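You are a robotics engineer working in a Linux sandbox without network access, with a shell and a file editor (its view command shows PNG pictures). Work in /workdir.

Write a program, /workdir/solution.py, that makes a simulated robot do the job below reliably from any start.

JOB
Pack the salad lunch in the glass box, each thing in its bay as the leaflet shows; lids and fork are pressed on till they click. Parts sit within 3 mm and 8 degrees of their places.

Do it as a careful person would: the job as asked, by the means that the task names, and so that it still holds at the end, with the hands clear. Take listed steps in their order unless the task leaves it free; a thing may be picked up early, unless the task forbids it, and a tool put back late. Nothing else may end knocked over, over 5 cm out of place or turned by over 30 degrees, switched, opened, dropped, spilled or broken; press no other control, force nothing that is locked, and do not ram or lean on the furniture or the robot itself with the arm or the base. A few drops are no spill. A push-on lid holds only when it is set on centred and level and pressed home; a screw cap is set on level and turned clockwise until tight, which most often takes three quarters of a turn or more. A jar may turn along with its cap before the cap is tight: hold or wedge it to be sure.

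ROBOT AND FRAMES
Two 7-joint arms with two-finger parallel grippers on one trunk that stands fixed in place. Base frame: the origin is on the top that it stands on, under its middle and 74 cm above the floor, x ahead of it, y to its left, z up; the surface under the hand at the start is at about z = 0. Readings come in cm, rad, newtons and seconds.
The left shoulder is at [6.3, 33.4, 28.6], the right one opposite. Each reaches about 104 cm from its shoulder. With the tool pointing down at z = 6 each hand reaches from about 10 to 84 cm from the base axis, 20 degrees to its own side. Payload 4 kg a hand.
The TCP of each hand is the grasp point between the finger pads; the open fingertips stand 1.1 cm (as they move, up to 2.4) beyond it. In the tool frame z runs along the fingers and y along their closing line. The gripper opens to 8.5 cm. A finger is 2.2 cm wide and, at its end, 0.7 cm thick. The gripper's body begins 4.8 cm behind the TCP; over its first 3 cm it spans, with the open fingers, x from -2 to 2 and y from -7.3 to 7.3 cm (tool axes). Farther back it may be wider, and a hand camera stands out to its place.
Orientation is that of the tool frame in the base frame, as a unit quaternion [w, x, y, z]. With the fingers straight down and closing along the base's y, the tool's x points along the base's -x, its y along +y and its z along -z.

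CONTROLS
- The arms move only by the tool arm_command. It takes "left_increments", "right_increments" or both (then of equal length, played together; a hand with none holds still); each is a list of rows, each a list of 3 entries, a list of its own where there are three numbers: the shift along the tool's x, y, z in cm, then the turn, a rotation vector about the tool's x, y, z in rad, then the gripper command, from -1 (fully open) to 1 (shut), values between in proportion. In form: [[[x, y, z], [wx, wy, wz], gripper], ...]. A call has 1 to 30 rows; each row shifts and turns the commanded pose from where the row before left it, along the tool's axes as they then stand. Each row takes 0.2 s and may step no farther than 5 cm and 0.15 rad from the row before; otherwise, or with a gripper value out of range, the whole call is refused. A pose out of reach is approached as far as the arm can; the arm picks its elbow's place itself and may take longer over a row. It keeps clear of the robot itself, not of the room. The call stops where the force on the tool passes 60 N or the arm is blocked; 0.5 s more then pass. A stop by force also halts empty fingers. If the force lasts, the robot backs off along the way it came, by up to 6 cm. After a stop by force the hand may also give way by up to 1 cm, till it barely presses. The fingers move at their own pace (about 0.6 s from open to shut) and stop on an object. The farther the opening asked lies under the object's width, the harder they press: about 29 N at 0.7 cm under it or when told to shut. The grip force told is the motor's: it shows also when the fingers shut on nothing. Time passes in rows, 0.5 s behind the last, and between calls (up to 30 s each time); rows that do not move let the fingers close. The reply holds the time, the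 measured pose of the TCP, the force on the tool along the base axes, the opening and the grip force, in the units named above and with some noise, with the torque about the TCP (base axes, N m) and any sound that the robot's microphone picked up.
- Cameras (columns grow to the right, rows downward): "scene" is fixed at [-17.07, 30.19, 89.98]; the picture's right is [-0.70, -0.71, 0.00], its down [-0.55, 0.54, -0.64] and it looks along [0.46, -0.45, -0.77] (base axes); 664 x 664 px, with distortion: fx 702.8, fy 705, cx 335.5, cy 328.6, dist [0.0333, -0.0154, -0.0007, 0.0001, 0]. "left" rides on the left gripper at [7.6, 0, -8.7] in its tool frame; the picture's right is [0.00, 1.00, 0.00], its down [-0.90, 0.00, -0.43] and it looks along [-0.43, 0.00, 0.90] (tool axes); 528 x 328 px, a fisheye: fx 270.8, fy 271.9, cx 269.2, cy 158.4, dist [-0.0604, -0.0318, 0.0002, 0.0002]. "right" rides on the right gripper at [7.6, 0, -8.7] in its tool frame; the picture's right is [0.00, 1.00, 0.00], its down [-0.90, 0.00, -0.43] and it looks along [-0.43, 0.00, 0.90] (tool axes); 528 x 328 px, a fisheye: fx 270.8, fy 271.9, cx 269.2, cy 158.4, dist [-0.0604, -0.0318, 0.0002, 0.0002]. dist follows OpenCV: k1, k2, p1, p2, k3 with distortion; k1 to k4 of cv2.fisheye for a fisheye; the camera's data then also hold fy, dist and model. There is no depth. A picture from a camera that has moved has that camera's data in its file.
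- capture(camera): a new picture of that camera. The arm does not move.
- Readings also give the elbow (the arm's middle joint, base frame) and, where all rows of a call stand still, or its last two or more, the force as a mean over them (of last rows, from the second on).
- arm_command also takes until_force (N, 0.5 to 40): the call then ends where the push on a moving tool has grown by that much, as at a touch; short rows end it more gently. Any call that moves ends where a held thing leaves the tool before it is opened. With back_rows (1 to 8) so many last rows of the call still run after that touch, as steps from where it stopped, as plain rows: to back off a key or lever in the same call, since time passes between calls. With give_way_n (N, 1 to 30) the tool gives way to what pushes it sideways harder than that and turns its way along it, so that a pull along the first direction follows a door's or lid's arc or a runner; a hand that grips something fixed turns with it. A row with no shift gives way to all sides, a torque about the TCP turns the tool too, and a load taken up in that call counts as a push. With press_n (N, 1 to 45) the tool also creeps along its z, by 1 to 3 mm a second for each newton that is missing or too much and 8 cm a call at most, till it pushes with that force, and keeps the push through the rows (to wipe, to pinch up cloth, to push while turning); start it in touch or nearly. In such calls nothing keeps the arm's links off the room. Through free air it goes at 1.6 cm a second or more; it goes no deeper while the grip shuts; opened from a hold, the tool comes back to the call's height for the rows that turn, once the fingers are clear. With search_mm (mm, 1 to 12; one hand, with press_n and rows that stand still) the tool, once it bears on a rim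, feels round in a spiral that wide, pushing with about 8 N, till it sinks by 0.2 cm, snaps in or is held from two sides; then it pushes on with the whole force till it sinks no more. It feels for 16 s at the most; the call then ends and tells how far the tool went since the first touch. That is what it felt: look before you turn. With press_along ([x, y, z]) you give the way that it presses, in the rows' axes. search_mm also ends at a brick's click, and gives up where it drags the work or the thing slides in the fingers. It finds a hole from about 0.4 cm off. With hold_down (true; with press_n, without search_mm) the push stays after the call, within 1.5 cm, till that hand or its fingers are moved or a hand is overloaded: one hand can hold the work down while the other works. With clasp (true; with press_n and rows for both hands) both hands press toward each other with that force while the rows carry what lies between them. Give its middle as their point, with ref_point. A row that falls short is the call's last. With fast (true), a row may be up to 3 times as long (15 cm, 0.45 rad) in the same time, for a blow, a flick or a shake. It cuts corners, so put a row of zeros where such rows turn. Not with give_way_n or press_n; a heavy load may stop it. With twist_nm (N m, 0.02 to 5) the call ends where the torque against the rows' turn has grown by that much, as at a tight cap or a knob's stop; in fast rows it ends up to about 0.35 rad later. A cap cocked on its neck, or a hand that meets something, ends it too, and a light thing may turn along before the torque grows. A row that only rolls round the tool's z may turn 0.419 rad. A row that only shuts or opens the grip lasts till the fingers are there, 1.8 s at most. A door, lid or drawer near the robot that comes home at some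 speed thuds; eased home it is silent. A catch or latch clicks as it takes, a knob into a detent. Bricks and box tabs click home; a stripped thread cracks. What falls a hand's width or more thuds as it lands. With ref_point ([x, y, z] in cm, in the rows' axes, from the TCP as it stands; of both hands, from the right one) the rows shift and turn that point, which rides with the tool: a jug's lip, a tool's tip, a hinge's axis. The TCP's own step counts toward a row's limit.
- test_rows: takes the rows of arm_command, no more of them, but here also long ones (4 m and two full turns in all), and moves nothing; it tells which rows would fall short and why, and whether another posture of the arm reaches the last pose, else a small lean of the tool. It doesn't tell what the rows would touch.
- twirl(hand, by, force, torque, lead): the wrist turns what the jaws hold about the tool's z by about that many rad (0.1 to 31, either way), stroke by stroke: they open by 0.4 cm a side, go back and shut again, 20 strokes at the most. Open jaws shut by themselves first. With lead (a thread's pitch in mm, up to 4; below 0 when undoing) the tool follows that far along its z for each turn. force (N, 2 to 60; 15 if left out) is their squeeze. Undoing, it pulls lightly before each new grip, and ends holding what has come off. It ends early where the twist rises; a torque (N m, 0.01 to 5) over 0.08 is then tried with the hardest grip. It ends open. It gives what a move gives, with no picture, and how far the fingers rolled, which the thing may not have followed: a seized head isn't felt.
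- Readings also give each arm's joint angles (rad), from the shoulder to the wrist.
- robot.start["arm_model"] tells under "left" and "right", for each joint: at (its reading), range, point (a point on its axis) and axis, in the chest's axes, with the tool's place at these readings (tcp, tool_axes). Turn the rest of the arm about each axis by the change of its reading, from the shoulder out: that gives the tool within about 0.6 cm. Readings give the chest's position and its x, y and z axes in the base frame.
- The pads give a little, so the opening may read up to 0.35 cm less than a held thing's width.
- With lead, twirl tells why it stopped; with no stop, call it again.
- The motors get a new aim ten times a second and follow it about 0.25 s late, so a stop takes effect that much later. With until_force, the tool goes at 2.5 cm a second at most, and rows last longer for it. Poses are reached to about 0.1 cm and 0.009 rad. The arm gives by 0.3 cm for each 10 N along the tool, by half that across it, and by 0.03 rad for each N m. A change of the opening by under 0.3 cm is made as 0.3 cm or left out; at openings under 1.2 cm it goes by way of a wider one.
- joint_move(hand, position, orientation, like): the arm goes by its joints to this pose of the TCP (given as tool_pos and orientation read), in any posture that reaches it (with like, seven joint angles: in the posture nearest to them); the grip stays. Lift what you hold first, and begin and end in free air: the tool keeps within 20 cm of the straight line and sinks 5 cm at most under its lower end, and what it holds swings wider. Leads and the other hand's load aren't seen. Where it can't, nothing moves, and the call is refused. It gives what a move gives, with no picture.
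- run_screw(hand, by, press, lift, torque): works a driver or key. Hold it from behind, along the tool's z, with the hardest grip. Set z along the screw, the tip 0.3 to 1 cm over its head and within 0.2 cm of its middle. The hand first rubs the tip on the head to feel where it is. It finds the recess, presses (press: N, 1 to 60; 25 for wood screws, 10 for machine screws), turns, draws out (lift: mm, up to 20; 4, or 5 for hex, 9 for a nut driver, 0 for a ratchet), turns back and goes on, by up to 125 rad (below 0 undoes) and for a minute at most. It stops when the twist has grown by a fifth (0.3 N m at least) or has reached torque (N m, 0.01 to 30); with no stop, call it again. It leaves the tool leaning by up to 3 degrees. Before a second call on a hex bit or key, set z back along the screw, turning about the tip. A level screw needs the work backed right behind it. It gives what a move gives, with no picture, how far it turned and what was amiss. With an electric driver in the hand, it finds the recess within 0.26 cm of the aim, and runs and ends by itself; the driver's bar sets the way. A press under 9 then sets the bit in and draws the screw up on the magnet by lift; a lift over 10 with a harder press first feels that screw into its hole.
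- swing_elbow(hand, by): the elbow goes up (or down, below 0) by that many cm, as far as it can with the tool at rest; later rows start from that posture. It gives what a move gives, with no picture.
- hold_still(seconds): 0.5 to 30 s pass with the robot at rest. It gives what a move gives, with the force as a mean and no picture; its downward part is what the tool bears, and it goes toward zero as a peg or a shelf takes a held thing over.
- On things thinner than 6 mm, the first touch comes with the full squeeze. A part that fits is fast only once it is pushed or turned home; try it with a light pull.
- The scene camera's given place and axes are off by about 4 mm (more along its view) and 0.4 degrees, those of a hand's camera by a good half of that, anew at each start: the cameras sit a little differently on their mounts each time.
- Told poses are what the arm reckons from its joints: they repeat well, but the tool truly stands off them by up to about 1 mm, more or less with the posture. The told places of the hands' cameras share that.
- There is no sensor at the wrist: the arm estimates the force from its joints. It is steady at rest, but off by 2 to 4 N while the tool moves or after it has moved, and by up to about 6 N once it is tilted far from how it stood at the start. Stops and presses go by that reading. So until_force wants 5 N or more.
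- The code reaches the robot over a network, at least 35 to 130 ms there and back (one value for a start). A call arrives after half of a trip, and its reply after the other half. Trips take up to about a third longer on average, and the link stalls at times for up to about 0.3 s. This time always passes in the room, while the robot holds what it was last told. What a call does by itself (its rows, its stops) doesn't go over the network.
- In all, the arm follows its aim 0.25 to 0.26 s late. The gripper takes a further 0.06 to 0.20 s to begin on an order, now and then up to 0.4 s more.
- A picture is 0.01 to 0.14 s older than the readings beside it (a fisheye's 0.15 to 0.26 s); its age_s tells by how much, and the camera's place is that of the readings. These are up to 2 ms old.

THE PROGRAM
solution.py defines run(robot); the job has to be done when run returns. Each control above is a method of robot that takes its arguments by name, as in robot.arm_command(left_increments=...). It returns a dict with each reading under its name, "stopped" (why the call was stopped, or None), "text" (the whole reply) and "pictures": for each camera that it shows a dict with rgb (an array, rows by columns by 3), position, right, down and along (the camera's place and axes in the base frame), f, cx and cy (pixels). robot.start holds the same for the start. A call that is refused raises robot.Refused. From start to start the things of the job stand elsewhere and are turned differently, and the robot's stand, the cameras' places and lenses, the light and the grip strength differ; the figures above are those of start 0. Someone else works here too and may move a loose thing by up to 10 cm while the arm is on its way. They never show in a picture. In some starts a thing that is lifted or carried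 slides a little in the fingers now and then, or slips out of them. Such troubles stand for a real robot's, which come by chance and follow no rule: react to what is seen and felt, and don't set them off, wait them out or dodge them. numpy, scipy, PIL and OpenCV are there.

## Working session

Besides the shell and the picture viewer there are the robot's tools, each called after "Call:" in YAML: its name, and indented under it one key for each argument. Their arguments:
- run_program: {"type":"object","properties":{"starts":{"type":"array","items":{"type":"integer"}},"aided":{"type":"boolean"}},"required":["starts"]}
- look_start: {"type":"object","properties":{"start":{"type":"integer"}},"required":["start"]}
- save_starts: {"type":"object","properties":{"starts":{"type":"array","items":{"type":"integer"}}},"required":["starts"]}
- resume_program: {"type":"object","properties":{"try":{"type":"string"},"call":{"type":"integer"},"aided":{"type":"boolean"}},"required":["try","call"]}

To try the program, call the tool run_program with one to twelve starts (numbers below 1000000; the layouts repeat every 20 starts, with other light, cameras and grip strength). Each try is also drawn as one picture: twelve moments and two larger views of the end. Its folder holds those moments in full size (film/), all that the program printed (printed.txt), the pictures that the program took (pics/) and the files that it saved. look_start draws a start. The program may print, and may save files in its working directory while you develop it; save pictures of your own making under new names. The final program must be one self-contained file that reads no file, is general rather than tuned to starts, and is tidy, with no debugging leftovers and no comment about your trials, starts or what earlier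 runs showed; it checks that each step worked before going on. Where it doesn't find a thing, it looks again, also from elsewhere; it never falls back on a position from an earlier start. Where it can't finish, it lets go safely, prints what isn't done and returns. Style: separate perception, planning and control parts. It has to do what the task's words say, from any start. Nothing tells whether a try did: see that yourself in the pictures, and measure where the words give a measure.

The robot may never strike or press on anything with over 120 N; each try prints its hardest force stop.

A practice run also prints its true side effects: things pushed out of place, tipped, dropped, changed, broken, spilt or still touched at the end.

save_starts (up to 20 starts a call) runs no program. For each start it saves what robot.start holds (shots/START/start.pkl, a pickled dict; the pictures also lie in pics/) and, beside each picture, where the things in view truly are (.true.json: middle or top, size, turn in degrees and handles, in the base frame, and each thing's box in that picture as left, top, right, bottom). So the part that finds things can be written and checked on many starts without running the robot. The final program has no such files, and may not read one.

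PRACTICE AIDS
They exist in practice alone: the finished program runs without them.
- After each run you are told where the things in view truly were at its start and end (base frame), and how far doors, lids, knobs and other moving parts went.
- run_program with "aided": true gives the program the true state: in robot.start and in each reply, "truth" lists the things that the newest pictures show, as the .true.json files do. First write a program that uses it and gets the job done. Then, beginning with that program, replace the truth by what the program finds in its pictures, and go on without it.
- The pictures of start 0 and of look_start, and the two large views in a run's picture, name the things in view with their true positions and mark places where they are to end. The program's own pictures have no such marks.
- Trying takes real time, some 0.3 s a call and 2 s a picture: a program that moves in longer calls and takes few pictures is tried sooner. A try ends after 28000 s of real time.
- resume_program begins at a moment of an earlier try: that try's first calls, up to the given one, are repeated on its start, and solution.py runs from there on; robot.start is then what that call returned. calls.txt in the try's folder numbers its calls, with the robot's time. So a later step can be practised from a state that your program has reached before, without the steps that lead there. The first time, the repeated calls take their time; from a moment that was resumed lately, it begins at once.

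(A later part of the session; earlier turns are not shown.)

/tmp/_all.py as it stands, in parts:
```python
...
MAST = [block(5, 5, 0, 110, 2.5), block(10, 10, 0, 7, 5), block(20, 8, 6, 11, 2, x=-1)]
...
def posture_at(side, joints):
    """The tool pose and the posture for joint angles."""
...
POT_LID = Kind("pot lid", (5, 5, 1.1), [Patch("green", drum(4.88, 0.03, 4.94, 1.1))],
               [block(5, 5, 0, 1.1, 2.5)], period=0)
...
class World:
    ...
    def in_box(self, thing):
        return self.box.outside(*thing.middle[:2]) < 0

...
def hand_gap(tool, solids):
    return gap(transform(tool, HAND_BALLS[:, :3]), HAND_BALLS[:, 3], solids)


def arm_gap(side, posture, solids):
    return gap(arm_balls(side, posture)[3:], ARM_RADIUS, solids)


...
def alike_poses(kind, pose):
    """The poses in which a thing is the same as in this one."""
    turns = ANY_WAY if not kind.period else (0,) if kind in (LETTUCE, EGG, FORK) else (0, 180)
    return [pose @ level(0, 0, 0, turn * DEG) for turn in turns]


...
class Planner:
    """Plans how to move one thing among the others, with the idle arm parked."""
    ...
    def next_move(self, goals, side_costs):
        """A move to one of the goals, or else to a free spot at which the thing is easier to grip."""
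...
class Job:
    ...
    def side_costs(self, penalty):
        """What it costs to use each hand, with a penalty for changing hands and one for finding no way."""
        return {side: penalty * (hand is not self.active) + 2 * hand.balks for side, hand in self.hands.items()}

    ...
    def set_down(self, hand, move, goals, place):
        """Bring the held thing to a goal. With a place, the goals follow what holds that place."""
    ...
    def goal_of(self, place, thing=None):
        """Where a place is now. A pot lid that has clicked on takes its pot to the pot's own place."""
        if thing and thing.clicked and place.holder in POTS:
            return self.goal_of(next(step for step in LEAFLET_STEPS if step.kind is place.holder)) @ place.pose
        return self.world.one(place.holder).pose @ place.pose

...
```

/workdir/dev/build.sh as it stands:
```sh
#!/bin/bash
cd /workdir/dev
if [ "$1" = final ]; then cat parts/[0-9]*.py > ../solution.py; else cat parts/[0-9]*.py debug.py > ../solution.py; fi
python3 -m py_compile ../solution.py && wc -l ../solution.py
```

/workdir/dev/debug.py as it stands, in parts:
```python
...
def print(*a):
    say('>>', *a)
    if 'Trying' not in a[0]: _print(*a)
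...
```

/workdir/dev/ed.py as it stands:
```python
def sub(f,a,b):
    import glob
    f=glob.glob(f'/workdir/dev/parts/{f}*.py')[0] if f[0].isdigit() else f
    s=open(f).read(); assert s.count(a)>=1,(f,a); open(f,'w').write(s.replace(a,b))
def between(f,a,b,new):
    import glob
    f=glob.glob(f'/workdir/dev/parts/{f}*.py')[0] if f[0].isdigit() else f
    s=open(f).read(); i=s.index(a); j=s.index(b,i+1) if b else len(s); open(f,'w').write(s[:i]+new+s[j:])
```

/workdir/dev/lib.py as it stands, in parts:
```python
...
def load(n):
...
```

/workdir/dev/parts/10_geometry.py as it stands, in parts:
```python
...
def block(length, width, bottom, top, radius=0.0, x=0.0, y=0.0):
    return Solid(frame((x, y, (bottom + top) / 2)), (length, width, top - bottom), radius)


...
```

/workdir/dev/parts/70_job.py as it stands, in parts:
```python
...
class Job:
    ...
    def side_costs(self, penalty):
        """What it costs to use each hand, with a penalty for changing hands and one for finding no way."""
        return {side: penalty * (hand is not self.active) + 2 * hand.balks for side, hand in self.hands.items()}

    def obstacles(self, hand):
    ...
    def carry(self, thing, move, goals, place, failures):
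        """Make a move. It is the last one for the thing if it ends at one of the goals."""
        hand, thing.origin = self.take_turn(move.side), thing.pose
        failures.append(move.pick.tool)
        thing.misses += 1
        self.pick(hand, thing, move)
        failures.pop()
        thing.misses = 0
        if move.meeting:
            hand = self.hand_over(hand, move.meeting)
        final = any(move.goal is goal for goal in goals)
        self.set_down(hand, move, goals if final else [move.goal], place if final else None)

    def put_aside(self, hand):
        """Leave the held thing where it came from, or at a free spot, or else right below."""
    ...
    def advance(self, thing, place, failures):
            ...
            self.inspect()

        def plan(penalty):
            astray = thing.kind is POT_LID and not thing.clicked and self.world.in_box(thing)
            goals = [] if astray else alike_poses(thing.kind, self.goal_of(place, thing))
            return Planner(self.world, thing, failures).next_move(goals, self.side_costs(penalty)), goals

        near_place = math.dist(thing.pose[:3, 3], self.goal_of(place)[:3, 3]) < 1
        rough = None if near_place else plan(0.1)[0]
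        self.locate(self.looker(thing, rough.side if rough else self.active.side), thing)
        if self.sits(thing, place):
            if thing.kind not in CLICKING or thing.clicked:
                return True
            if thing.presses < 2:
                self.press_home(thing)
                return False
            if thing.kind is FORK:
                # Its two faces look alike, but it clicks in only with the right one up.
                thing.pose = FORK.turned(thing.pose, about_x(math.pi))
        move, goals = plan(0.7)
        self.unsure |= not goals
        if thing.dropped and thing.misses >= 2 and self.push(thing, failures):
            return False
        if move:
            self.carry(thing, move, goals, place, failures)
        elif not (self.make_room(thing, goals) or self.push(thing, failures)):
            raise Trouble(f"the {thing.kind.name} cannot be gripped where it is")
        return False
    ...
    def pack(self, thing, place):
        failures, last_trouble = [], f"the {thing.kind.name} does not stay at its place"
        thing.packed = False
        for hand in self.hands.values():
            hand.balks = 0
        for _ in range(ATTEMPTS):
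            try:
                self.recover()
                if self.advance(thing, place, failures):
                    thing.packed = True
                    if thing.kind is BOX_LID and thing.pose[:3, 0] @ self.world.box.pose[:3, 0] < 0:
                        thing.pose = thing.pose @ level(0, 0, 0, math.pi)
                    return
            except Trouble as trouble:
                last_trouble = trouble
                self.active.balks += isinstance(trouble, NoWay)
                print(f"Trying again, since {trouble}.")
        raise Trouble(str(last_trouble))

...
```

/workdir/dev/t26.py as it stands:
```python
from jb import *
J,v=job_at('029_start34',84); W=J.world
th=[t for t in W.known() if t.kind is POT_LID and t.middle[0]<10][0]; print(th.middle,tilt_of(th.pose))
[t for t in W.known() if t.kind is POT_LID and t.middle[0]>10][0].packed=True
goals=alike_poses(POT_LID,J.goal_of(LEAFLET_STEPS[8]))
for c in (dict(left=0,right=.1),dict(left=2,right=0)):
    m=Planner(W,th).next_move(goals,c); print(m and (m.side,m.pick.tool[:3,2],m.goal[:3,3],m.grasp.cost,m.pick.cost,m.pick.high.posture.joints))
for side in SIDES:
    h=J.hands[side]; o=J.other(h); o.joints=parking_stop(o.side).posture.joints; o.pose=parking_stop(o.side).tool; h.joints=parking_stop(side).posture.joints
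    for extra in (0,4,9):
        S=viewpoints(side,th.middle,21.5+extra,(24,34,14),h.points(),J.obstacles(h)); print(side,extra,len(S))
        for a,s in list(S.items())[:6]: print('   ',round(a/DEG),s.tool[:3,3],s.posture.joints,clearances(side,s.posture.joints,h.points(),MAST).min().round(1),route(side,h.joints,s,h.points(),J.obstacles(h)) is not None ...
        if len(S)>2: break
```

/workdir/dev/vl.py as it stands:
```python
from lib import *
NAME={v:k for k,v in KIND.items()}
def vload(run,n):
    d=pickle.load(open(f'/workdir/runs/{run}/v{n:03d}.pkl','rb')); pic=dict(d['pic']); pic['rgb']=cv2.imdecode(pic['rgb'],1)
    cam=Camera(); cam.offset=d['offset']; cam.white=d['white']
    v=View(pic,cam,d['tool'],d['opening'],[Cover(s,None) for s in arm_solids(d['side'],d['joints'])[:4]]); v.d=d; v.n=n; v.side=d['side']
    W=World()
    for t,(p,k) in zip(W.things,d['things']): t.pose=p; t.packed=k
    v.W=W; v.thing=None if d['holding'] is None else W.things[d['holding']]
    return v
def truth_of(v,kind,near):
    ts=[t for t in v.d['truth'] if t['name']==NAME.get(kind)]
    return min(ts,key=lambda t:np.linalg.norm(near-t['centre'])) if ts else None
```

```bash
cd /workdir/dev; cat parts/41_paths.py parts/60_hand.py parts/12_robotmodel.py
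```

```text
# =============================================================================================
# Planning: ways through the air
# =============================================================================================

HANDY = 56.0
CLUTTER = [block(64, 130, 0, 7, x=28)]
LEAFLET_ZONE = [block(30, 100, 0, top, x=x) for top, x in ((10, 56), (19, 61), (28, 66))]
DETOURS = np.array([(0, 0, 6), (0, 0, 14), (0, 0, 24), (-8, 0, 6), (8, 0, 6)])
JOINT_WEIGHTS = np.array([1, 1.5, 0.7, 1, 0.5, 0.5, 0.25])


def reach_to(side, point):
    return math.dist(point[:2], SHOULDERS[side][:2])


def postures(side, tool):
    """The postures that reach a tool pose, the easiest first."""
    found = (solve_posture(side, tool, swivel) for swivel in SWIVELS)
    return sorted((posture for posture in found if posture), key=lambda posture: posture.strain)


def arm_solids(side, joints):
    """An arm as an obstacle for the other one."""
    tool, posture = posture_at(side, joints)
    middles = np.vstack([arm_balls(side, posture)[1::2], transform(tool, [(0, 0, -20), (0, 0, -8)])])
    return [Solid(frame(middle), (12, 12, 12), 6) for middle in middles]


def hand_gap(tool, solids):
    return gap(transform(tool, HAND_BALLS[:, :3]), HAND_BALLS[:, 3], solids)


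def arm_gap(side, posture, solids):
    return gap(arm_balls(side, posture)[3:], ARM_RADIUS, solids)


def clearances(side, joints, fingers, solids):
    """How far arm, hand and the given points of the tool frame are from each of the solids."""
    tool, posture = posture_at(side, joints)
    arm = arm_balls(side, posture)[3:]
    points = np.vstack([transform(tool, fingers), transform(tool, HAND_BALLS[:, :3]), arm])
    radii = np.r_[np.zeros(len(fingers)), HAND_BALLS[:, 3], np.full(len(arm), ARM_RADIUS)]
    return np.array([(solid.distance(points) - radii).min() for solid in solids])


def swings_clear(side, start, end, fingers, solids, margins):
    """Whether a move by the joints from one posture to another keeps the margins from the solids."""
    steps = max(3, int(abs(end - start).max() / 0.12))
    return all((clearances(side, start + share * (end - start), fingers, solids) > margins).all()
               for share in np.linspace(0, 1, steps + 1)[1:-1])


@functools.lru_cache(maxsize=None)
def hubs(side):
    """Postures with the fingers down, spread over the arm's room."""
    spots = ((32, 48), (34, 14), (20, 12), (14, 18), (4, 18), (34, -10))
    tools = [frame((x, y * OUTWARD[side], z), tool_axes(yaw * DEG * OUTWARD[side]))
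             for x, y in spots for z in (22, 36) for yaw in (180, 90, -90)]
    return [posture for tool in tools for posture in postures(side, tool)[:1]]


def pieces(side, start, end):
    """The stops of a move by the joints, so many that the tool goes nearly straight between them."""
    middle = (start + end) / 2
    first, halfway, last = (posture_at(side, joints)[0][:3, 3] for joints in (start, middle, end))
    if math.dist(halfway, (first + last) / 2) < 12 and halfway[2] > min(first[2], last[2]) - 3.5:
        return [Stop(*posture_at(side, end))]
    return pieces(side, start, middle) + pieces(side, middle, end)


def route(side, start, stop, fingers, solids):
    """The stops of a clear way from the joint angles at the start to a last stop, or None.

    The shortest way over hubs and poses near its ends is sought, leaving out legs that prove blocked.
    """
    nodes, clear = [start, stop.posture.joints], set()
    margins = np.minimum(SWING_MARGIN, np.min([clearances(side, each, fingers, solids) for each in nodes], 0) - 0.3)
    if swings_clear(side, *nodes, fingers, solids, margins):
        return pieces(side, *nodes)[:-1] + [stop]
    detours = [posture for tool in (posture_at(side, start)[0], stop.tool) for shift in DETOURS
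               for posture in postures(side, shifted(tool, shift))[:3]]
    nodes += [posture.joints for posture in detours + hubs(side)
              if (clearances(side, posture.joints, fingers, solids) > margins).all()]
    lengths = cdist(nodes * JOINT_WEIGHTS, nodes * JOINT_WEIGHTS) + 0.3
    for _ in range(600):
        distances, following = dijkstra(lengths, indices=1, return_predecessors=True)
        if math.isinf(distances[0]):
            break
        legs = [(0, following[0])]
        while legs[-1][1] != 1:
            legs.append((legs[-1][1], following[legs[-1][1]]))
        for a, b in (leg for leg in legs if leg not in clear):
            if not swings_clear(side, nodes[a], nodes[b], fingers, solids, margins):
                lengths[a, b] = lengths[b, a] = math.inf
                break
            clear.add((a, b))
        else:
            return [each for a, b in legs for each in pieces(side, nodes[a], nodes[b])][:-1] + [stop]
    return None


def viewing_pose(target, azimuth, slant, distance):
    """The tool pose at which the hand's camera sees the target in the clear part of its picture."""
    axes = tool_axes(azimuth, slant - 17 * DEG)
    camera = target - distance * tool_axes(azimuth, slant)[:, 2]
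    return frame(camera - axes @ CAMERA_MOUNT[:3, 3], axes)


def viewpoints(side, target, distance, slants, fingers, solids):
    """For each azimuth from which the hand can look at the target, a stop from which it does."""
    found = {}
    for azimuth, slant in itertools.product(np.arange(-180, 180, 20) * DEG, slants):
        tool = viewing_pose(target, azimuth, slant * DEG, distance)
        for posture in [] if azimuth in found else postures(side, tool)[:2]:
            if azimuth not in found and posture.strain < 0.8 and clearances(
                    side, posture.joints, fingers, solids).min() > SWING_MARGIN + 0.3:
                found[azimuth] = Stop(tool, posture)
    return found


def next_azimuth(stops, used, joints):
    """The viewpoint that adds most to those used so far, without a needless swing of the arm."""
    def cost(azimuth):
        apart = min((abs(wrapped(azimuth - other)) for other in used), default=math.pi)
        posture = stops[azimuth].posture
        return posture.strain + 0.15 * abs(posture.joints - joints).max() + 3 * max(0, 1.6 - apart)
    return min(stops, key=cost)


def easy_stop(side, tool):
    return Stop(tool, postures(side, tool)[0])


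def parking_stop(side):
    return easy_stop(side, frame((16, 63 * OUTWARD[side], 30), tool_axes(-110 * DEG * OUTWARD[side])))


def survey_stop(side, x, y, height):
    """A stop at which the camera looks down from above a point."""
    axes = tool_axes(math.pi, -12 * DEG)
    return easy_stop(side, frame((x, y, height) - axes @ CAMERA_MOUNT[:3, 3], axes))


# =============================================================================================
# Control
# =============================================================================================

TOUCH = 6.0
GENTLE_PINCH, EDGE_PINCH = 0.27, 0.55


class Trouble(Exception):
    """A step did not go as planned; the hand stands still and may try something else."""


class NoWay(Trouble):
    """An arm cannot get to where it was to go."""


class Hand:
    """One arm with its gripper and camera. It keeps track of the pose that it was last told."""

    def __init__(self, robot, side):
        self.robot, self.side, self.clicks, self.balks = robot, side, 0, 0
        self.read(robot.start)
        self.aim, self.grip = self.pose, -1.0
        self.camera = Camera()
        self.thing = self.held = self.width = self.least_squeeze = None

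    def read(self, reply):
        w, x, y, z = reply[f"{self.side}_orientation"]
        self.pose = frame(reply[f"{self.side}_tool_pos"], Rotation.from_quat([x, y, z, w]).as_matrix())
        self.joints = np.array(reply[f"{self.side}_joint angles"])
        self.opening = reply[f"{self.side}_opening"]
        self.squeeze = reply[f"{self.side}_gripper_force"]
        self.clicks += any(line.startswith("heard") and ("snap" in line or "click" in line)
                           for line in reply["text"].splitlines())
        return reply

    def call(self, control, **arguments):
        try:
            return self.read(control(**arguments))
        except self.robot.Refused as refusal:
            raise NoWay(f"a move was refused: {refusal}") from refusal

    def points(self):
        """Points on the fingers and on what they hold, in the tool frame."""
        load = [] if self.thing is None else [solid.placed(self.held).corners() for solid in self.thing.kind.solids]
        return np.vstack([finger_points(self.opening)[::3], *load])

    def bulk(self):
        """The arm, its fingers and their load, as obstacles for the other arm."""
        load = [] if self.thing is None else [solid.placed(self.pose @ self.held) for solid in self.thing.kind.solids]
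        return arm_solids(self.side, self.joints) + [block(3, self.opening + 3, -5, 2.3).placed(self.pose)] + load

    def look(self):
        """A picture from the hand's camera, once the arm has come to rest."""
        self.call(self.robot.hold_still, seconds=0.5)
        picture = self.robot.capture(camera=self.side)["pictures"][self.side]
        arm = [Cover(solid, None) for solid in arm_solids(self.side, self.joints)[:4]]
        return View(picture, self.camera, self.pose, self.opening, arm)

    def play(self, rows, **options):
        return self.call(self.robot.arm_command, **{f"{self.side}_increments": rows}, **options)

    def still_rows(self, count):
        return [[[0, 0, 0], [0, 0, 0], self.grip]] * count

    def jump(self, stop, halvings=3):
        """Go to a stop by the joints; in smaller parts if the robot finds no way in one."""
        x, y, z, w = Rotation.from_matrix(stop.tool[:3, :3]).as_quat()
        try:
            reply = self.call(self.robot.joint_move, hand=self.side, position=stop.tool[:3, 3].tolist(),
                              orientation=[w, x, y, z], like=stop.posture.joints.tolist())
        except NoWay:
            if not halvings:
                raise
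            self.jump(Stop(*posture_at(self.side, (self.joints + stop.posture.joints) / 2)), halvings - 1)
            self.jump(stop, halvings - 1)
            return
        self.aim = self.pose if reply["stopped"] else stop.tool
        if reply["stopped"]:
            raise Trouble(f"the arm stopped: {reply['stopped']}")

    def slide(self, target, step=2.0, until_force=None):
        """Go straight to a pose. Returns False if a touch ended the move before."""
        shift, turn = target[:3, 3] - self.aim[:3, 3], difference(self.aim, target)[3:]
        count = max(math.ceil(np.linalg.norm(shift) / step), math.ceil(np.linalg.norm(turn) / 0.12), 1)
        count = min(count, 30)
        rows = [[(shift @ self.aim[:3, :3] @ rotation(turn * row / count) / count).tolist(),
                 (turn / count).tolist(), self.grip] for row in range(count)]
        reply = self.play(rows, **({"until_force": until_force} if until_force else {}))
        short, astray = "out of reach" in reply["text"], math.dist(self.pose[:3, 3], target[:3, 3]) > 0.5
        self.aim = self.pose if short or astray or reply["stopped"] else target
        if short:
            raise Trouble("the arm fell short of its aim")
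        if reply["stopped"] and not (until_force and "as much as was asked" in reply["text"]):
            raise Trouble(f"the arm stopped: {reply['stopped']}")
        return not reply["stopped"]

    def feel(self, target, step, slack=0.25):
        """Go toward a pose till something is in the way. Returns whether it came within the slack.

        An early touch may be no more than the friction in the arm, so it is tried a second time.
        """
        return any(self.slide(target, step, TOUCH) or math.dist(self.pose[:3, 3], target[:3, 3]) < slack
                   for _ in range(2))

    def set_opening(self, width):
        self.grip = float(np.clip(1 - 2 * width / FULLY_OPEN, -1, 1))
        if self.play(self.still_rows(2))["stopped"]:
            self.aim = self.pose

    def touch_down(self):
        """Feel for the surface just under the fingertips."""
        self.slide(shifted(self.aim, -0.7 * UP), 0.1, TOUCH)

    def close_on(self, thing, grasp):
        """Shut the fingers on a thing, as hard as it bears. Returns whether they hold it."""
        soft, edgewise = thing.kind in SOFT, thing.kind in DIVIDERS and grasp.width > 2
        self.width, self.least_squeeze = grasp.width, 1.0 if soft else 5.0
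        self.set_opening(self.width - GENTLE_PINCH if soft else self.width - EDGE_PINCH if edgewise else 0)
        if soft and self.squeeze < 2.5 and self.opening > self.width - 0.4:
            self.set_opening(self.width - GENTLE_PINCH - 0.15)
        if self.holds():
            self.thing, self.held = thing, centred(thing.kind, inverse(self.pose) @ thing.pose, inverse(grasp.tool))
        return self.holds()

    def holds(self):
        return self.squeeze > self.least_squeeze and abs(self.opening - self.width) < min(0.5, 0.6 * self.width)

    def press_down(self, forces, travel):
        """Press harder and harder till something clicks, but sink no farther than the travel."""
        clicks, start = self.clicks, self.pose[2, 3]
        for force in forces:
            self.play(self.still_rows(3), press_n=force, press_along=(-UP @ self.pose[:3, :3]).tolist())
            self.aim = self.pose
            if self.clicks > clicks or start - self.pose[2, 3] > travel:
                break
        return self.clicks > clicks

# =============================================================================================
# The robot's shape and reach
# =============================================================================================

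SIDES = ("left", "right")
OUTWARD = {"left": 1, "right": -1}
OTHER_SIDE = {"left": "right", "right": "left"}
SHOULDERS = {side: np.array([6.0, 33.0 * sign, 28.6]) for side, sign in OUTWARD.items()}
UPPER_ARM, FOREARM, WRIST_TO_TCP = 42.1, 31.4, 30.95
WRIST_REACH = (24.9, 72.7)
JOINT_LIMITS = np.array([2.9, 2.1, 2.9, 2.53, 2.9, 1.97, 2.9])
SWIVELS = (0.0, 0.35, -0.35, 0.7, -0.7)
FULLY_OPEN = 8.5
ARM_RADIUS = 5.0
SWING_MARGIN = 2.0
CAMERA_MOUNT = frame((7.56, 0, -8.73), about_y(-25.45 * DEG) @ about_z(math.pi / 2))

TABLE = [block(400, 400, -20, 0)]
MAST = [block(5, 5, 0, 110, 2.5), block(10, 10, 0, 7, 5), block(20, 8, 6, 11, 2, x=-1)]
COLUMNS = {side: block(9.6, 9.6, 0, 33, 4.8, *SHOULDERS[side][:2]) for side in SIDES}

Posture = namedtuple("Posture", "joints elbow wrist strain")
Stop = namedtuple("Stop", "tool posture")


def joint_signs(side):
    sign = OUTWARD[side]
    return np.array([-sign, 1, sign, 1, sign, 1, sign])


def solve_posture(side, tool, swivel):
    """The joint angles for a tool pose, with the elbow swivelled from straight up, or None."""
    shoulder, wrist = SHOULDERS[side], tool[:3, 3] - WRIST_TO_TCP * tool[:3, 2]
    span = np.linalg.norm(wrist - shoulder)
    if not WRIST_REACH[0] <= span <= WRIST_REACH[1]:
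        return None
    line = (wrist - shoulder) / span
    along = (UPPER_ARM ** 2 - FOREARM ** 2 + span ** 2) / (2 * span)
    upward = unit(UP - line[2] * line)
    outward = math.cos(swivel) * upward + math.sin(swivel) * np.cross(line, upward)
    elbow = shoulder + along * line + math.sqrt(UPPER_ARM ** 2 - along ** 2) * outward
    upper = (elbow - shoulder) / UPPER_ARM
    ahead = math.copysign(1, upper[:2] @ line[:2])
    angles = [math.atan2(ahead * upper[1], ahead * upper[0]), ahead * math.acos(min(upper[2], 1))]
    axes = about_z(angles[0]) @ about_y(angles[1])
    for link in (wrist - elbow, tool[:3, 2]):
        x, y, z = axes.T @ link
        angles += [math.atan2(y, x), math.atan2(math.hypot(x, y), z)]
        axes = axes @ about_z(angles[-2]) @ about_y(angles[-1])
    x, y, _ = -axes.T @ tool[:3, 0]
    joints = np.array(angles + [math.atan2(y, x)]) * joint_signs(side)
    if (abs(joints) > JOINT_LIMITS).any() or joints[5] < 0.25:
        return None
    strain = (abs(swivel) + 2 * max(abs(joints[6]) - 2.5, 0) + 0.2 * max(span - 70.5, 0)
              + 0.2 * max(26.5 - span, 0) + max(0.5 - joints[5], 0))
    return Posture(joints, elbow, wrist, strain)


def posture_at(side, joints):
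    """The tool pose and the posture for joint angles."""
    angles = joints * joint_signs(side)
    axes, points = np.eye(3), [SHOULDERS[side]]
    for index, length in enumerate((UPPER_ARM, FOREARM, WRIST_TO_TCP)):
        axes = axes @ about_z(angles[2 * index]) @ about_y(angles[2 * index + 1])
        points.append(points[-1] + length * axes[:, 2])
    tool = frame(points[3], axes @ about_z(angles[6] + math.pi))
    return tool, Posture(joints, points[1], points[2], 0.0)


def arm_balls(side, posture):
    share = np.linspace(0, 1, 9)[:, None]
    upper = SHOULDERS[side] + share * (posture.elbow - SHOULDERS[side])
    return np.vstack([upper, posture.elbow + share * (posture.wrist - posture.elbow)])


def tip_reach(opening):
    """How far the fingertips stand beyond the TCP."""
    return math.sqrt(5.75 ** 2 - (opening / 2 - 0.57) ** 2) - 3.3


@functools.lru_cache(maxsize=256)
def finger_points(opening):
    """Points on the surface of both fingers, in the tool frame."""
    sections = [(0.0, 1.1, 0.7), (0.5, 1.1, 0.95), (1.0, 1.1, 1.25), (1.7, 1.1, 1.3),
                (2.4, 1.1, 1.3), (3.1, 1.1, 1.3), (3.8, 1.3, 1.4), (4.4, 1.9, 2.6), (5.1, 2.0, 3.05)]
    tip = tip_reach(opening)
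    return np.array([(x * half, side * (opening / 2 + y * thick), tip - back)
                     for back, half, thick in sections for side in (-1, 1)
                     for x in (-1, -0.5, 0, 0.5, 1) for y in np.linspace(0, 1, 3 if thick < 2 else 6)])


def gripper_parts(opening):
    """Convex parts of the gripper that its own camera sees, as points in the tool frame."""
    fingers, tip = finger_points(opening), tip_reach(opening)
    parts = [np.array([(x, y, z) for x in (-2, 2) for y in (-3.5, 3.5) for z in (-6.1, -7)])]
    for side in (-1, 1):
        finger = fingers[fingers[:, 1] * side > 0]
        pad, knuckle = finger[finger[:, 2] > tip - 4], finger[finger[:, 2] < tip - 3.5]
        links = [(x, side * y, -6.2) for x in (-2, 2) for y in (1.0, 7.0)]
        parts += [pad, np.vstack([knuckle, links])]
    return parts


def hand_balls():
    """Balls (x, y, z, radius) that cover the hand behind its fingers, in the tool frame."""
    balls = [(0, y, -5.8, 1.9) for y in (-5.2, -3, 3, 5.2)] + [(0, y, -8, 2.2) for y in (-4.5, 4.5)]
    balls += [(0, 0, z, 3.9) for z in (-10, -13)] + [(0, 0, z, 4.6) for z in range(-17, -32, -4)]
    balls += [(8.4, 0, -10.4, 3.2), (5, 0, -12.5, 2.2)] + [(5.5, y, -16, 2.6) for y in (-3, 0, 3)]
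    return np.array(balls, float)


HAND_BALLS = hand_balls()
```

```bash
cd /workdir/dev; ls ../runs | tail -25; head -c 1500 ../runs/029_start34/calls.txt; echo; grep -c . ../runs/029_start34/calls.txt; grep -h -i "refus" ../runs/029_start34/printed.txt | sort | uniq -c | head; cat debug.py; cat r.sh jb.py
```

```text
027_start15
027_start2
027_start3
027_start4
027_start7
028_start21
028_start22
028_start23
028_start24
028_start26
028_start27
028_start28
028_start29
028_start36
028_start37
029_start23
029_start27
029_start30
029_start31
029_start32
029_start33
029_start34
029_start35
029_start38
029_start39
1 7.5 s joint_move
2 8.4 s arm_command
3 17.4 s joint_move
4 18.5 s hold_still
5 18.6 s capture
6 20.4 s joint_move
7 21.5 s hold_still
8 21.6 s capture
9 25.4 s joint_move
10 26.5 s hold_still
11 26.6 s capture
12 31.3 s joint_move
13 35.8 s joint_move
14 36.8 s arm_command
15 41.7 s joint_move
16 42.8 s hold_still
17 42.8 s capture
18 44.6 s joint_move
19 45.7 s hold_still
20 45.8 s capture
21 49.6 s joint_move
22 50.7 s hold_still
23 50.8 s capture
24 56.2 s joint_move
25 57.3 s hold_still
26 57.4 s capture
27 63.2 s joint_move
28 64.2 s hold_still
29 64.3 s capture
30 69.2 s joint_move
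31 70.3 s hold_still
32 70.4 s capture
33 75.0 s joint_move
34 76.1 s hold_still
35 76.1 s capture
36 79.0 s joint_move
37 80.1 s hold_still
38 80.2 s capture
39 83.9 s joint_move
40 87.5 s joint_move
41 90.7 s joint_move
42 93.8 s joint_move
43 94.8 s hold_still
44 94.9 s capture
45 100.1 s joint_move
46 101.1 s hold_still
47 101.2 s capture
48 106.5 s joint_move
49 107.5 s hold_still
50 107.6 s capture
51 120.6 s joint_move
52 121.7 s hold_still
53 121.8 s capture
54 124.6 s joint_move
55 125.7 s hold_still
56 125.8 s capture
57 147.7 s joint_move
58 151.6 s joint_move
59 152.6 s arm_command
60 155.2 s joint_move
61 156.3 s hold_still
62 156.4 s capture
63 161.0 s joint_move
64 162.1 s hold_still
65 162.2 s capture
66 163.8 s arm_command
67 165.8 s joint_move
68 168.9 s arm_command
69 170.0 s hold_still
70 170.1 s capture
71 170.9 s arm_command
72 174.1 s arm_command
73 175.4 s arm_comman
482
      1 Giving up, since a move was refused: it found no way there; nothing moved. Not packed: pot lid, box lid, fork.


# ---- development hooks (never part of the final program) ----
import pickle, time, traceback, sys, zlib
np.set_printoptions(precision=2, suppress=True, linewidth=200)
DBG = dict(truth=[], n=0, job=None, t=0.0)
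TNAME = {BOX: 'glass lunch box', LONG_DIVIDER: 'long divider', SHORT_DIVIDER: 'short divider', LETTUCE: 'lettuce chunk', EGG: 'boiled egg half',
         DRESSING: 'dressing pot', BACON: 'bacon pot', POT_LID: 'pot lid', BOX_LID: 'lunch box lid', FORK: 'travel fork'}
LOG = open('log.txt', 'w'); _print = print
def say(*a): _print(f"#{DBG['calls']}", *a, flush=True, file=LOG)
def print(*a):
    say('>>', *a)
    if 'Trying' not in a[0]: _print(*a)
def vs_truth(kind, pose):
    ts = [t for t in DBG['truth'] if t['name'] == TNAME.get(kind)]
    if not ts or pose is None: return ''
    mid = transform(pose, kind.middle); t = min(ts, key=lambda t: np.linalg.norm(mid - t['centre']))
    dy = wrapped(yaw_of(pose) - t['yaw'] * DEG, 2 * math.pi if kind in (FORK, EGG, LETTUCE) else math.pi) / DEG * (kind.period > 0)
    return f"err {mid - t['centre']} y{dy:.0f} t{tilt_of(pose) / DEG:.0f}/{t['tilt']}"
class Spy:
    def __init__(s, robot): s.r = robot; s.start = robot.start; s.Refused = robot.Refused; DBG['calls'] = 0
    def __getattr__(s, name):
        def f(**kw):
            DBG['calls'] += 1
            rep = getattr(s.r, name)(**kw)
            DBG['t'] = rep.get('time', DBG['t'])
            if name == 'capture': DBG['truth'] = rep.get('truth') or []; DBG['pic'] = rep['pictures'][kw['camera']]
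            for l in rep['text'].split('\n'):
                if l.startswith('heard') or (l.startswith('stopped') and 'as much as was asked' not in l) or 'out of reach' in l: say('  !', name, l[:130])
            return rep
        return f
def hook(owner, name, after):
    old = owner[name] if isinstance(owner, dict) else getattr(owner, name)
    def new(*a, **k):
        t0 = time.process_time(); r = old(*a, **k); DBG['dt'] = time.process_time() - t0
        after(r, *a, **k); return r
    if isinstance(owner, dict): owner[name] = new
    else: setattr(owner, name, new)
def _look(view, hand):
    DBG['n'] += 1; view.n = DBG['n']; w = DBG['job'].world
    pic = dict(DBG['pic']); pic['rgb'] = cv2.imencode('.png', pic['rgb'])[1]
    pickle.dump(dict(pic=pic, side=hand.side, tool=view.tool, opening=view.opening, joints=hand.joints, truth=DBG['truth'], offset=hand.camera.offset, white=hand.camera.white,
                     things=[(t.pose, t.packed) for t in w.things], held=hand.held if hand.thing else None, holding=w.things.index(hand.thing) if hand.thing else None,
                     caller=[f.name for f in traceback.extract_stack()[-5:-2]]), open(f"v{view.n:03d}.pkl", 'wb'))
hook(Hand, 'look', _look)
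ids = lambda views: [v.n for v in views]
hook(World, 'search', lambda r, w, t, views, *a: (not r or DBG.get('ready') or (DBG['truth'] and 0)) and say('search', t.kind.name, r, ids(views)[-3:], t.middle if r else '', vs_truth(t.kind, t.pose)))
hook(Job, 'get_ready', lambda r, j: (DBG.update(ready=1), say('ready', [h.camera.offset.round(3) for h in j.hands.values()])))
hook(globals(), 'settle', lambda r, *a: DBG.update(score=(round(r.score, 2), r.count)))
hook(globals(), 'refit', lambda r, *a, **k: DBG.update(fit=(round(r.score, 2), r.count), fitpose=r.pose))
hook(World, 'measure', lambda r, w, t, views: say('measure', t.kind.name, r, ids(views), DBG['score'], t.middle, vs_truth(t.kind, t.pose)))
def _follow(r, w, t, views):
    if not r or (t.kind in (BOX, BOX_LID) and len(views) == 1 and DBG['job'].active.thing): say('  follow', t.kind.name, r, ids(views), DBG['fit'], vs_truth(t.kind, t.pose))
hook(World, 'follow', _follow)
def _move(m, p, goals, costs):
    if m is None: say('plan', p.kind.name, None, f"{DBG['dt']:.1f}s")
    elif max(costs.values()) > .3: say('plan', p.kind.name, m.side, 'HANDOVER' * bool(m.meeting), f'w{m.grasp.width:.1f}', 'final' if any(m.goal is g for g in goals) else f'stage {m.goal[:3,3]} t{tilt_of(m.goal)/DEG:.0f}', f"cost {m.grasp.cost:.1f}+{m.pick.cost:.1f}+{m.drop.cost:.1f} lean {math.acos(-m.pick.tool[2,2])/DEG:.0f}/{math.acos(min(1,-m.drop.tool[2,2]))/DEG:.0f} open {m.pick.opening:.1f}/{m.drop.opening:.1f} {DBG['dt']:.1f}s")
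hook(Planner, 'next_move', _move)
hook(Hand, 'close_on', lambda r, h, w, g: 0 and 1 or say('  grip', r, h.opening, h.squeeze, 'last look', DBG['n'], DBG['fit'], vs_truth(DBG['thing'].kind, DBG['thing'].pose)))
hook(Hand, 'slide', lambda r, h, t, *a: r or say('    touch', h.pose[:3, 3] - t[:3, 3], f'z {h.pose[2,3]:.2f}'))
hook(Hand, 'press_down', lambda r, h, f, t: say('  press', r, h.pose[:3, 3]))
_pick = Job.pick
def pick(job, hand, thing, move):
    DBG['thing'] = thing; return _pick(job, hand, thing, move)
Job.pick = pick
_let = Job.let_go
def let_go(job, hand, opening):
    t = hand.thing; say('  let go', 'off', transform(hand.pose @ hand.held, t.kind.middle) - t.middle, hand.opening, hand.squeeze); return _let(job, hand, opening)
Job.let_go = let_go
_lower = Job.lower
def lower(job, hand, goal, site, final):
    held = hand.held; r = _lower(job, hand, goal, site, final)
    if not r: say('  lower blocked at', (hand.pose @ held)[:3, 3] - goal[:3, 3])
    return r
Job.lower = lower
def run(robot):
    job = DBG['job'] = Job(Spy(robot))
    try: job.run()
    except Exception: traceback.print_exc(file=sys.stdout); traceback.print_exc(file=LOG)
    say('pictures', DBG['n'], 'cpu', round(time.process_time()))
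hook(Planner, 'best_push', lambda r, p: say('PUSH', r and (r.side, r.shift, r.site.tool[:3, 3], r.site.tool[:3, 2]), f"{DBG['dt']:.1f}s"))
#!/bin/bash
cd /workdir/dev; PYTHONPATH=/workdir/dev:$PYTHONPATH OMP_NUM_THREADS=1 python3 "$@"
from vl import *
class R:
    Refused=Exception
def job_at(run,n,other=None):
    v=vload(run,n); r=R(); r.start=pickle.load(open(f'/workdir/shots/0/start.pkl','rb')); J=Job(r); J.world=v.W
    for s in SIDES:
        h=J.hands[s]; h.joints=parking_stop(s).posture.joints if s!=v.side else v.d['joints']; h.pose=h.aim=posture_at(s,h.joints)[0]
    J.active=J.hands[v.side]; return J,v
def dev(side,a,b):
    P=np.array([posture_at(side,a+s*(b-a))[0][:3,3] for s in np.linspace(0,1,21)]); L=P[0]+np.linspace(0,1,21)[:,None]*(P[-1]-P[0])
    return np.linalg.norm(P-L,axis=1).max(), min(P[0,2],P[-1,2])-P[:,2].min()
```

```bash
cd /workdir/dev; ./r.sh t26.py 2>&1 | cut -c1-200; grep -hE ">>" ../runs/029_start34/log.txt | cut -c1-150 | head -30; sed -n 1,200p parts/25_world.py
```

```text
[ -0.457 -22.421   0.55 ] 6.769786293268659e-07
('left', array([ 0.,  0., -1.]), array([25.372,  7.421,  3.301]), 0.0, 0.7, array([ 2.134,  0.905,  0.909,  1.342, -0.717,  1.234, -2.267]))
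('left', array([ 0.,  0., -1.]), array([25.372,  7.421,  3.301]), 0.0, 0.7, array([ 2.134,  0.905,  0.909,  1.342, -0.717,  1.234, -2.267]))
left 0 3
    -40 [ -2.173 -20.981  12.236] [ 2.191  0.724  0.525  1.584 -0.106  0.77   2.105] 2.3 False
    -20 [ -2.562 -21.655  12.236] [ 2.163  0.789  0.489  1.432 -0.055  0.95   1.712] 3.4 False
    0 [ -2.697 -22.421  12.236] [ 2.109  0.862  0.456  1.262 -0.057  1.138  1.379] 3.3 True
right 0 5
    -100 [ -0.068 -20.215  12.236] [ 1.775  0.194  0.     2.484 -0.16   0.747 -0.246] 3.8 True
    -80 [ -0.846 -20.215  12.236] [ 1.941  0.213 -0.     2.453 -0.082  0.769 -0.128] 4.0 True
    -60 [ -1.577 -20.481  12.236] [ 2.107  0.22   0.     2.442 -0.005  0.777 -0.008] 6.0 True
    -40 [ -2.173 -20.981  12.236] [2.273 0.215 0.    2.45  0.071 0.771 0.112] 9.5 True
    -20 [ -2.562 -21.655  12.236] [ 2.439  0.197 -0.     2.478  0.149  0.751  0.23 ] 11.8 True
#146 >> Trying again, since the arm stopped: stopped in row 4 (left hand): the held thing left the tool; the commanded pose is now the measured one.
#467 >> Trying again, since a move was refused: it found no way there; nothing moved.
#473 >> Trying again, since a move was refused: it found no way there; nothing moved.
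#478 >> Trying again, since a move was refused: it found no way there; nothing moved.
#483 >> Trying again, since a move was refused: it found no way there; nothing moved.
#488 >> Trying again, since a move was refused: it found no way there; nothing moved.
#493 >> Trying again, since a move was refused: it found no way there; nothing moved.
#498 >> Trying again, since a move was refused: it found no way there; nothing moved.
#503 >> Trying again, since a move was refused: it found no way there; nothing moved.
#508 >> Trying again, since a move was refused: it found no way there; nothing moved.
#513 >> Trying again, since a move was refused: it found no way there; nothing moved.
#518 >> Trying again, since a move was refused: it found no way there; nothing moved.
#523 >> Trying again, since a move was refused: it found no way there; nothing moved.
#528 >> Trying again, since a move was refused: it found no way there; nothing moved.
#533 >> Trying again, since a move was refused: it found no way there; nothing moved.
#538 >> Trying again, since a move was refused: it found no way there; nothing moved.
#543 >> Trying again, since a move was refused: it found no way there; nothing moved.
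#543 >> Giving up, since a move was refused: it found no way there; nothing moved. Not packed: pot lid, box lid, fork.


class Thing:
    """A thing on the table, with its pose as last seen (None while it is not found)."""

    def __init__(self, kind):
        self.kind, self.pose, self.origin = kind, None, None
        self.handled = self.dropped = self.packed = self.clicked = False
        self.presses, self.misses, self.mistakes = 0, 0, []

    @property
    def middle(self):
        return transform(self.pose, self.kind.middle)

    def outside(self, x, y):
        """How far a point of the table lies outside of the thing's outline."""
        return (abs(transform(inverse(self.pose), (x, y, 0))[:2]) - self.kind.size[:2] / 2).max()

    def solids(self):
        return [solid.placed(self.pose) for solid in self.kind.solids]

    def covers(self):
        if self.kind is BOX:
            return [Cover(block(2.4, 10.4, 0, 0.15, x=x).placed(self.pose), "green") for x in (-7.6, 7.6)]
        return [] if self.kind in BOARDS else [Cover(solid, self.kind.material) for solid in self.solids()]


class World:
    """What is known about the things on the table. They are listed in the order of their search."""

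    def __init__(self):
        kinds = [LEAFLET, BOX_LID, BOX, *BOARDS[::-1], LONG_DIVIDER, SHORT_DIVIDER, SHORT_DIVIDER,
                 POT_LID, POT_LID, LETTUCE, FORK, BACON, EGG, DRESSING]
        self.things = [Thing(kind) for kind in kinds]
        self.box, self.rails = self.one(BOX), []

    def one(self, kind):
        return next(thing for thing in self.things if thing.kind is kind)

    def known(self, *without):
        return [thing for thing in self.things if thing.pose is not None and thing not in without]

    def boards(self):
        return [thing for thing in self.known() if thing.kind in BOARDS]

    def in_box(self, thing):
        return self.box.outside(*thing.middle[:2]) < 0

    def covers(self, without=None):
        robot = MAST + [block(13, 13, 0, 36, 6, *SHOULDERS[side][:2]) for side in SIDES]
        return ([Cover(solid, None) for solid in robot]
                + [cover for thing in self.known(without) for cover in thing.covers()])

    def solids(self, *without):
        """All that stands up from the table and the boards."""
        return [solid for thing in self.known(*without) if thing.kind not in BOARDS
                for solid in thing.solids()] + self.rails

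    def floors(self):
        """The table and the boards; these are taken a little larger than they are."""
        return TABLE + [block(*(board.kind.size[:2] + 0.5), 0, BOARD_TOP, 1.2).placed(board.pose)
                        for board in self.boards()]

    def floor_at(self, x, y):
        return BOARD_TOP if any(board.outside(x, y) < 0 for board in self.boards()) else 0.0

    def supports(self, kind, x, y):
        """The heights on which a thing at this place may rest."""
        if kind in FIXTURES:
            return [0.0]
        if self.box.pose is not None and self.box.outside(x, y) < 0:
            return HEIGHTS_IN_BOX[kind]
        boards = [board.outside(x, y) for board in self.boards()]
        nearest, margin = min(boards) if len(boards) == len(BOARDS) else 0.0, kind.size[0] / 2 + 1
        return [0.0] * int(nearest > -margin) + [BOARD_TOP] * int(nearest < margin)

    def put(self, thing, pose):
        """Note a thing's pose. The box keeps the ends that it was given, and takes its contents along."""
        if thing is self.box and thing.pose is not None:
            if pose[:3, 0] @ thing.pose[:3, 0] < 0:
                pose = pose @ level(0, 0, 0, math.pi)
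            for packed in (other for other in self.known() if other.packed):
                packed.pose = pose @ inverse(thing.pose) @ packed.pose
        thing.pose = pose

    def search(self, thing, views, count=5):
        """Find a thing anywhere in the views, but not where it was mistaken before.

        One that has been dropped may lie on top of others.
        """
        kind, covers, best, best_merit = thing.kind, self.covers(thing), None, 0.0
        if thing is self.box:
            covers = [cover for other in self.known(thing) if not other.packed for cover in other.covers()]
        if kind in BOARDS:
            covers += [Cover(other.solids()[0], "board") for other in self.boards() if other is not thing]
        places = candidates(kind, views, covers, count + len(thing.mistakes))
        if thing.dropped:
            alike = [cover for cover in covers if cover.material in (None, kind.material)]
            places = candidates(kind, views, alike, 3, lying=kind in DIVIDERS) + places
        for x, y, yaw in places:
            if any(math.dist((x, y), mistake[:2]) < 2 for mistake in thing.mistakes):
                continue
            found = settle(kind, x, y, yaw, self.supports(kind, x, y), views, covers)
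            found = end_to_end(kind, found, best_views(views, transform(found.pose, kind.middle), 4), covers)
            merit = found.score * min(share_in_sight(kind, found.pose, views, covers) + 0.15, 1)
            if found.score > GOOD_FIT and merit > best_merit:
                best, best_merit = found, merit
            if best_merit > 0.65:
                break
        if best:
            self.put(thing, best.pose)
        return best is not None

    def measure(self, thing, views):
        """Measure a thing near its last place. Every view has to agree with the result.

        A thing that the hand has just set down or pressed home is most likely as it was left, all the
        more so where other green things hide much of its outline.
        """
        kind, covers, (x, y, _) = thing.kind, self.covers(thing), thing.middle
        found = settle(kind, x, y, yaw_of(thing.pose), self.supports(kind, x, y), views, covers)
        found, enough = end_to_end(kind, found, views, covers), GOOD_FIT
        if thing.handled or thing.clicked:
            as_left = refit(kind, thing.pose, views, covers, RESTING, (5, 3, 2, 2))
            trust = 1.0 if thing.clicked else 0.25 if kind.material == "green" else 0.1
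            if as_left.score > max(found.score - trust, FAIR_FIT):
                found, enough = as_left, FAIR_FIT
        checks = [fit(kind, found.pose, [view], covers, STILL, (2,)) for view in views]
        if found.score < enough or any(each.count > WELL_SEEN and each.score < enough / 2 for each in checks):
            return False
        self.put(thing, right_way_round(kind, found.pose, views))
        return True

    def follow(self, thing, views):
        """Correct a thing's pose a little if the views show it well. False if it has gone.

        The dividers that sit in the box show where it is when its strips are covered.
        """
        views = [view for view in best_views(views, thing.middle, 3) if math.dist(view.eye, thing.middle) < 38]
        if not views:
            return True
        covers = covers_near(self.covers(thing), thing.kind, thing.pose, views)
        riders = [Rider(other.kind, inverse(thing.pose) @ other.pose, self.covers(other)) for other in self.known()
                  if thing is self.box and other.packed and other.kind in DIVIDERS]
        for spread, reaches in ((STILL * (2, 2, 1, 1, 1, 2), (5, 3, 2)), (RESTING, (12, 9, 6, 4, 3, 2))):
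            found = refit(thing.kind, thing.pose, views, covers, spread, reaches, riders)
            if found.count < WELL_SEEN:
                return True
            if found.score > GOOD_FIT:
                self.put(thing, found.pose)
            if found.score > POOR_FIT:
                return True
        return found.score > POOR_FIT / 2 and thing is self.box
```

```bash
cd /workdir/dev; cat > t27.py <<'E'
from vl import *
import glob
rows=[]
for f in glob.glob('/workdir/runs/02[4-9]_start*/v*.pkl'):
    d=pickle.load(open(f,'rb')); tool,p=posture_at(d['side'],d['joints'])
    rows.append((arm_gap(d['side'],p,MAST[:1]),hand_gap(tool,MAST[:1]),d['side'],tool[:3,3].round(0),f[13:]))
rows.sort(key=lambda r:r[0])
for r in rows[:25]: print(round(r[0],1),round(r[1],1),*r[2:])
print(len(rows))
rows.sort(key=lambda r:r[1])
for r in rows[:8]: print(round(r[0],1),round(r[1],1),*r[2:])
for j in ([2.134,0.905,0.909,1.342,-0.717,1.234,-2.267],[2.109,0.862,0.456,1.262,-0.057,1.138,1.379]):
    tool,p=posture_at('left',np.array(j)); print(arm_gap('left',p,MAST[:1]),hand_gap(tool,MAST[:1]),p.elbow,p.wrist)
E
./r.sh t27.py
```

```text
0.9 1.6 left [12.  6. 32.] /028_start23/v146.pkl
0.9 1.6 left [13.  6. 32.] /028_start23/v104.pkl
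0.9 1.6 left [12.  6. 32.] /024_start7/v050.pkl
0.9 1.6 right [13. -6. 32.] /028_start23/v156.pkl
0.9 1.6 left [13.  6. 32.] /028_start23/v090.pkl
0.9 1.6 right [13. -6. 32.] /028_start23/v212.pkl
0.9 1.6 right [13. -6. 32.] /028_start23/v254.pkl
0.9 1.6 left [13.  6. 32.] /028_start23/v118.pkl
0.9 1.6 left [13.  6. 32.] /028_start23/v174.pkl
0.9 1.6 left [13.  6. 32.] /028_start23/v202.pkl
0.9 1.6 right [13. -6. 32.] /028_start23/v198.pkl
0.9 1.6 left [13.  6. 32.] /028_start23/v076.pkl
1.0 1.7 left [13.  6. 32.] /028_start23/v244.pkl
1.0 1.7 left [13.  6. 32.] /028_start23/v132.pkl
1.0 1.7 right [13. -6. 32.] /024_start7/v054.pkl
1.0 1.7 left [13.  6. 32.] /024_start7/v110.pkl
1.1 1.8 left [13.  6. 32.] /028_start23/v216.pkl
1.1 1.8 right [13. -6. 32.] /028_start23/v170.pkl
1.1 1.8 left [13.  6. 32.] /028_start23/v258.pkl
1.1 1.8 right [13. -6. 32.] /028_start23/v114.pkl
1.1 1.8 right [13. -6. 32.] /024_start7/v088.pkl
1.1 1.8 right [13. -6. 32.] /024_start7/v070.pkl
1.1 1.8 right [13. -6. 32.] /028_start23/v100.pkl
1.1 1.8 right [13. -6. 32.] /028_start23/v226.pkl
1.1 1.8 right [13. -6. 32.] /028_start23/v128.pkl
3469
0.9 1.6 left [12.  6. 32.] /028_start23/v146.pkl
0.9 1.6 left [12.  6. 32.] /024_start7/v050.pkl
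0.9 1.6 left [13.  6. 32.] /028_start23/v104.pkl
0.9 1.6 right [13. -6. 32.] /028_start23/v156.pkl
0.9 1.6 left [13.  6. 32.] /028_start23/v090.pkl
0.9 1.6 right [13. -6. 32.] /028_start23/v212.pkl
0.9 1.6 right [13. -6. 32.] /028_start23/v254.pkl
0.9 1.6 left [13.  6. 32.] /028_start23/v118.pkl
1.5650628178862025 9.692959422274413 [-11.677   5.005  54.605] [ -0.465 -22.427  44.224]
3.2522345739344285 13.385966957335777 [-10.383   5.558  56.004] [-11.746 -22.426  41.826]
```

```bash
cd /workdir/dev; cat > /tmp/e.py <<'E'
from ed import *
sub('12','''MAST = [block(5, 5, 0, 110, 2.5), block(10, 10, 0, 7, 5), block(20, 8, 6, 11, 2, x=-1)]''',
'''# The mast, its foot and its cross bar, and the room behind it, through which no arm gets.
MAST = [block(5, 5, 0, 110, 2.5), block(10, 10, 0, 7, 5), block(20, 8, 6, 11, 2, x=-1), block(30, 2, 35, 110, x=-15)]''')
sub('70','''        """What it costs to use each hand, with a penalty for changing hands and one for finding no way."""
        return {side: penalty * (hand is not self.active) + 2 * hand.balks for side, hand in self.hands.items()}
''','''        """What it costs to use each hand, with a penalty for changing hands."""
        return {side: penalty * (hand is not self.active) for side, hand in self.hands.items()}

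    def plan(self, thing, place, failures, penalty):
        """The next move for a thing and its goals; if it can be, not for a hand that has found no way."""
        astray = thing.kind is POT_LID and not thing.clicked and self.world.in_box(thing)
        goals = [] if astray else alike_poses(thing.kind, self.goal_of(place, thing))
        planner, costs = Planner(self.world, thing, failures), self.side_costs(penalty)
        fewest = min(hand.balks for hand in self.hands.values())
        willing = {side: cost for side, cost in costs.items() if self.hands[side].balks == fewest}
        move = planner.next_move(goals, willing)
        return move if move or willing == costs else planner.next_move(goals, costs), goals

    def forget_balks(self):
        for hand in self.hands.values():
            hand.balks = 0
''')
sub('70','''
        def plan(penalty):
            astray = thing.kind is POT_LID and not thing.clicked and self.world.in_box(thing)
            goals = [] if astray else alike_poses(thing.kind, self.goal_of(place, thing))
            return Planner(self.world, thing, failures).next_move(goals, self.side_costs(penalty)), goals

''','')
sub('70','rough = None if near_place else plan(0.1)[0]','rough = None if near_place else self.plan(thing, place, failures, 0.1)[0]')
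sub('70','move, goals = plan(0.7)','move, goals = self.plan(thing, place, failures, 0.7)')
sub('70','''        self.set_down(hand, move, goals if final else [move.goal], place if final else None)
''','''        self.set_down(hand, move, goals if final else [move.goal], place if final else None)
        self.forget_balks()
''')
sub('70','''        thing.packed = False
        for hand in self.hands.values():
            hand.balks = 0
''','''        thing.packed = False
        self.forget_balks()
''')
E
python3 - < /tmp/e.py; ./build.sh; ./r.sh t26.py 2>&1 | cut -c1-200 | head -4; cat par.sh; cat t12.py
```

```text
2294 ../solution.py
[ -0.457 -22.421   0.55 ] 6.769786293268659e-07
('left', array([ 0.,  0., -1.]), array([25.372,  7.421,  3.301]), 0.0, 0.7, array([ 1.24 ,  0.905, -0.909,  1.342,  0.717,  1.234,  2.484]))
('left', array([ 0.,  0., -1.]), array([25.372,  7.421,  3.301]), 0.0, 0.7, array([ 1.24 ,  0.905, -0.909,  1.342,  0.717,  1.234,  2.484]))
left 0 0
#!/bin/bash
export OMP_NUM_THREADS=1
(python3 $1 0 1 2 3 4 5 6 7 8 9 > /tmp/o1 2>&1 &  python3 $1 10 11 12 13 14 15 16 17 18 19 > /tmp/o2 2>&1; wait); cat /tmp/o1 /tmp/o2
from t9 import *
for n in map(int,sys.argv[1:]):
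    vs,cams,T=ready(n,True); W=World(); V=[v for v in vs if v.label!='start']; used=[]
    for th in W.things:
        ts=[t for t in T[NAME[th.kind]] if not any(t is u for u in used) and (th.kind not in BOARDS or t['size'][0]==th.kind.size[0])]
        t=ts[0]; used.append(t); th.t=t; th.pose=tpose(t)@frame((0,-2.3*(th.kind is LEAFLET),0))
        if th.kind in BOARDS or th.kind is BOX: th.pose[2,3]=0
    for th in W.things:
        if th.t['tilt']>0: W.measure(th,best_views(V,th.middle,4))
        elif th.kind not in FIXTURES: th.pose[2,3]=1.2*(th.pose[2,3]>.6)
    W.rails=[DIVIDER_RAIL.placed(t.pose) for t in W.things if t.kind in DIVIDERS]
    out=[]; t0=time.time()
    for pl in LEAFLET_STEPS:
        th=min([t for t in W.things if t.kind is pl.kind and not t.packed],key=lambda t:math.dist(t.middle,W.box.middle))
        goals=alike_poses(th.kind,W.one(pl.holder).pose@pl.pose); s=''
        for k in range(4):
            m=Planner(W,th).next_move(goals,{'left':0,'right':0})
            if m is None: s+='**NONE'; th.pose=goals[0]; break
            s+=f"{m.side[0]}{m.grasp.cost+m.pick.cost:.1f}+{m.drop.cost:.1f}"; th.pose=m.goal
            if any(m.goal is g for g in goals): break
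            s+='>'
        th.packed=True; out.append(s)
    print(n,f'{time.time()-t0:.0f}s',' '.join(out))
```

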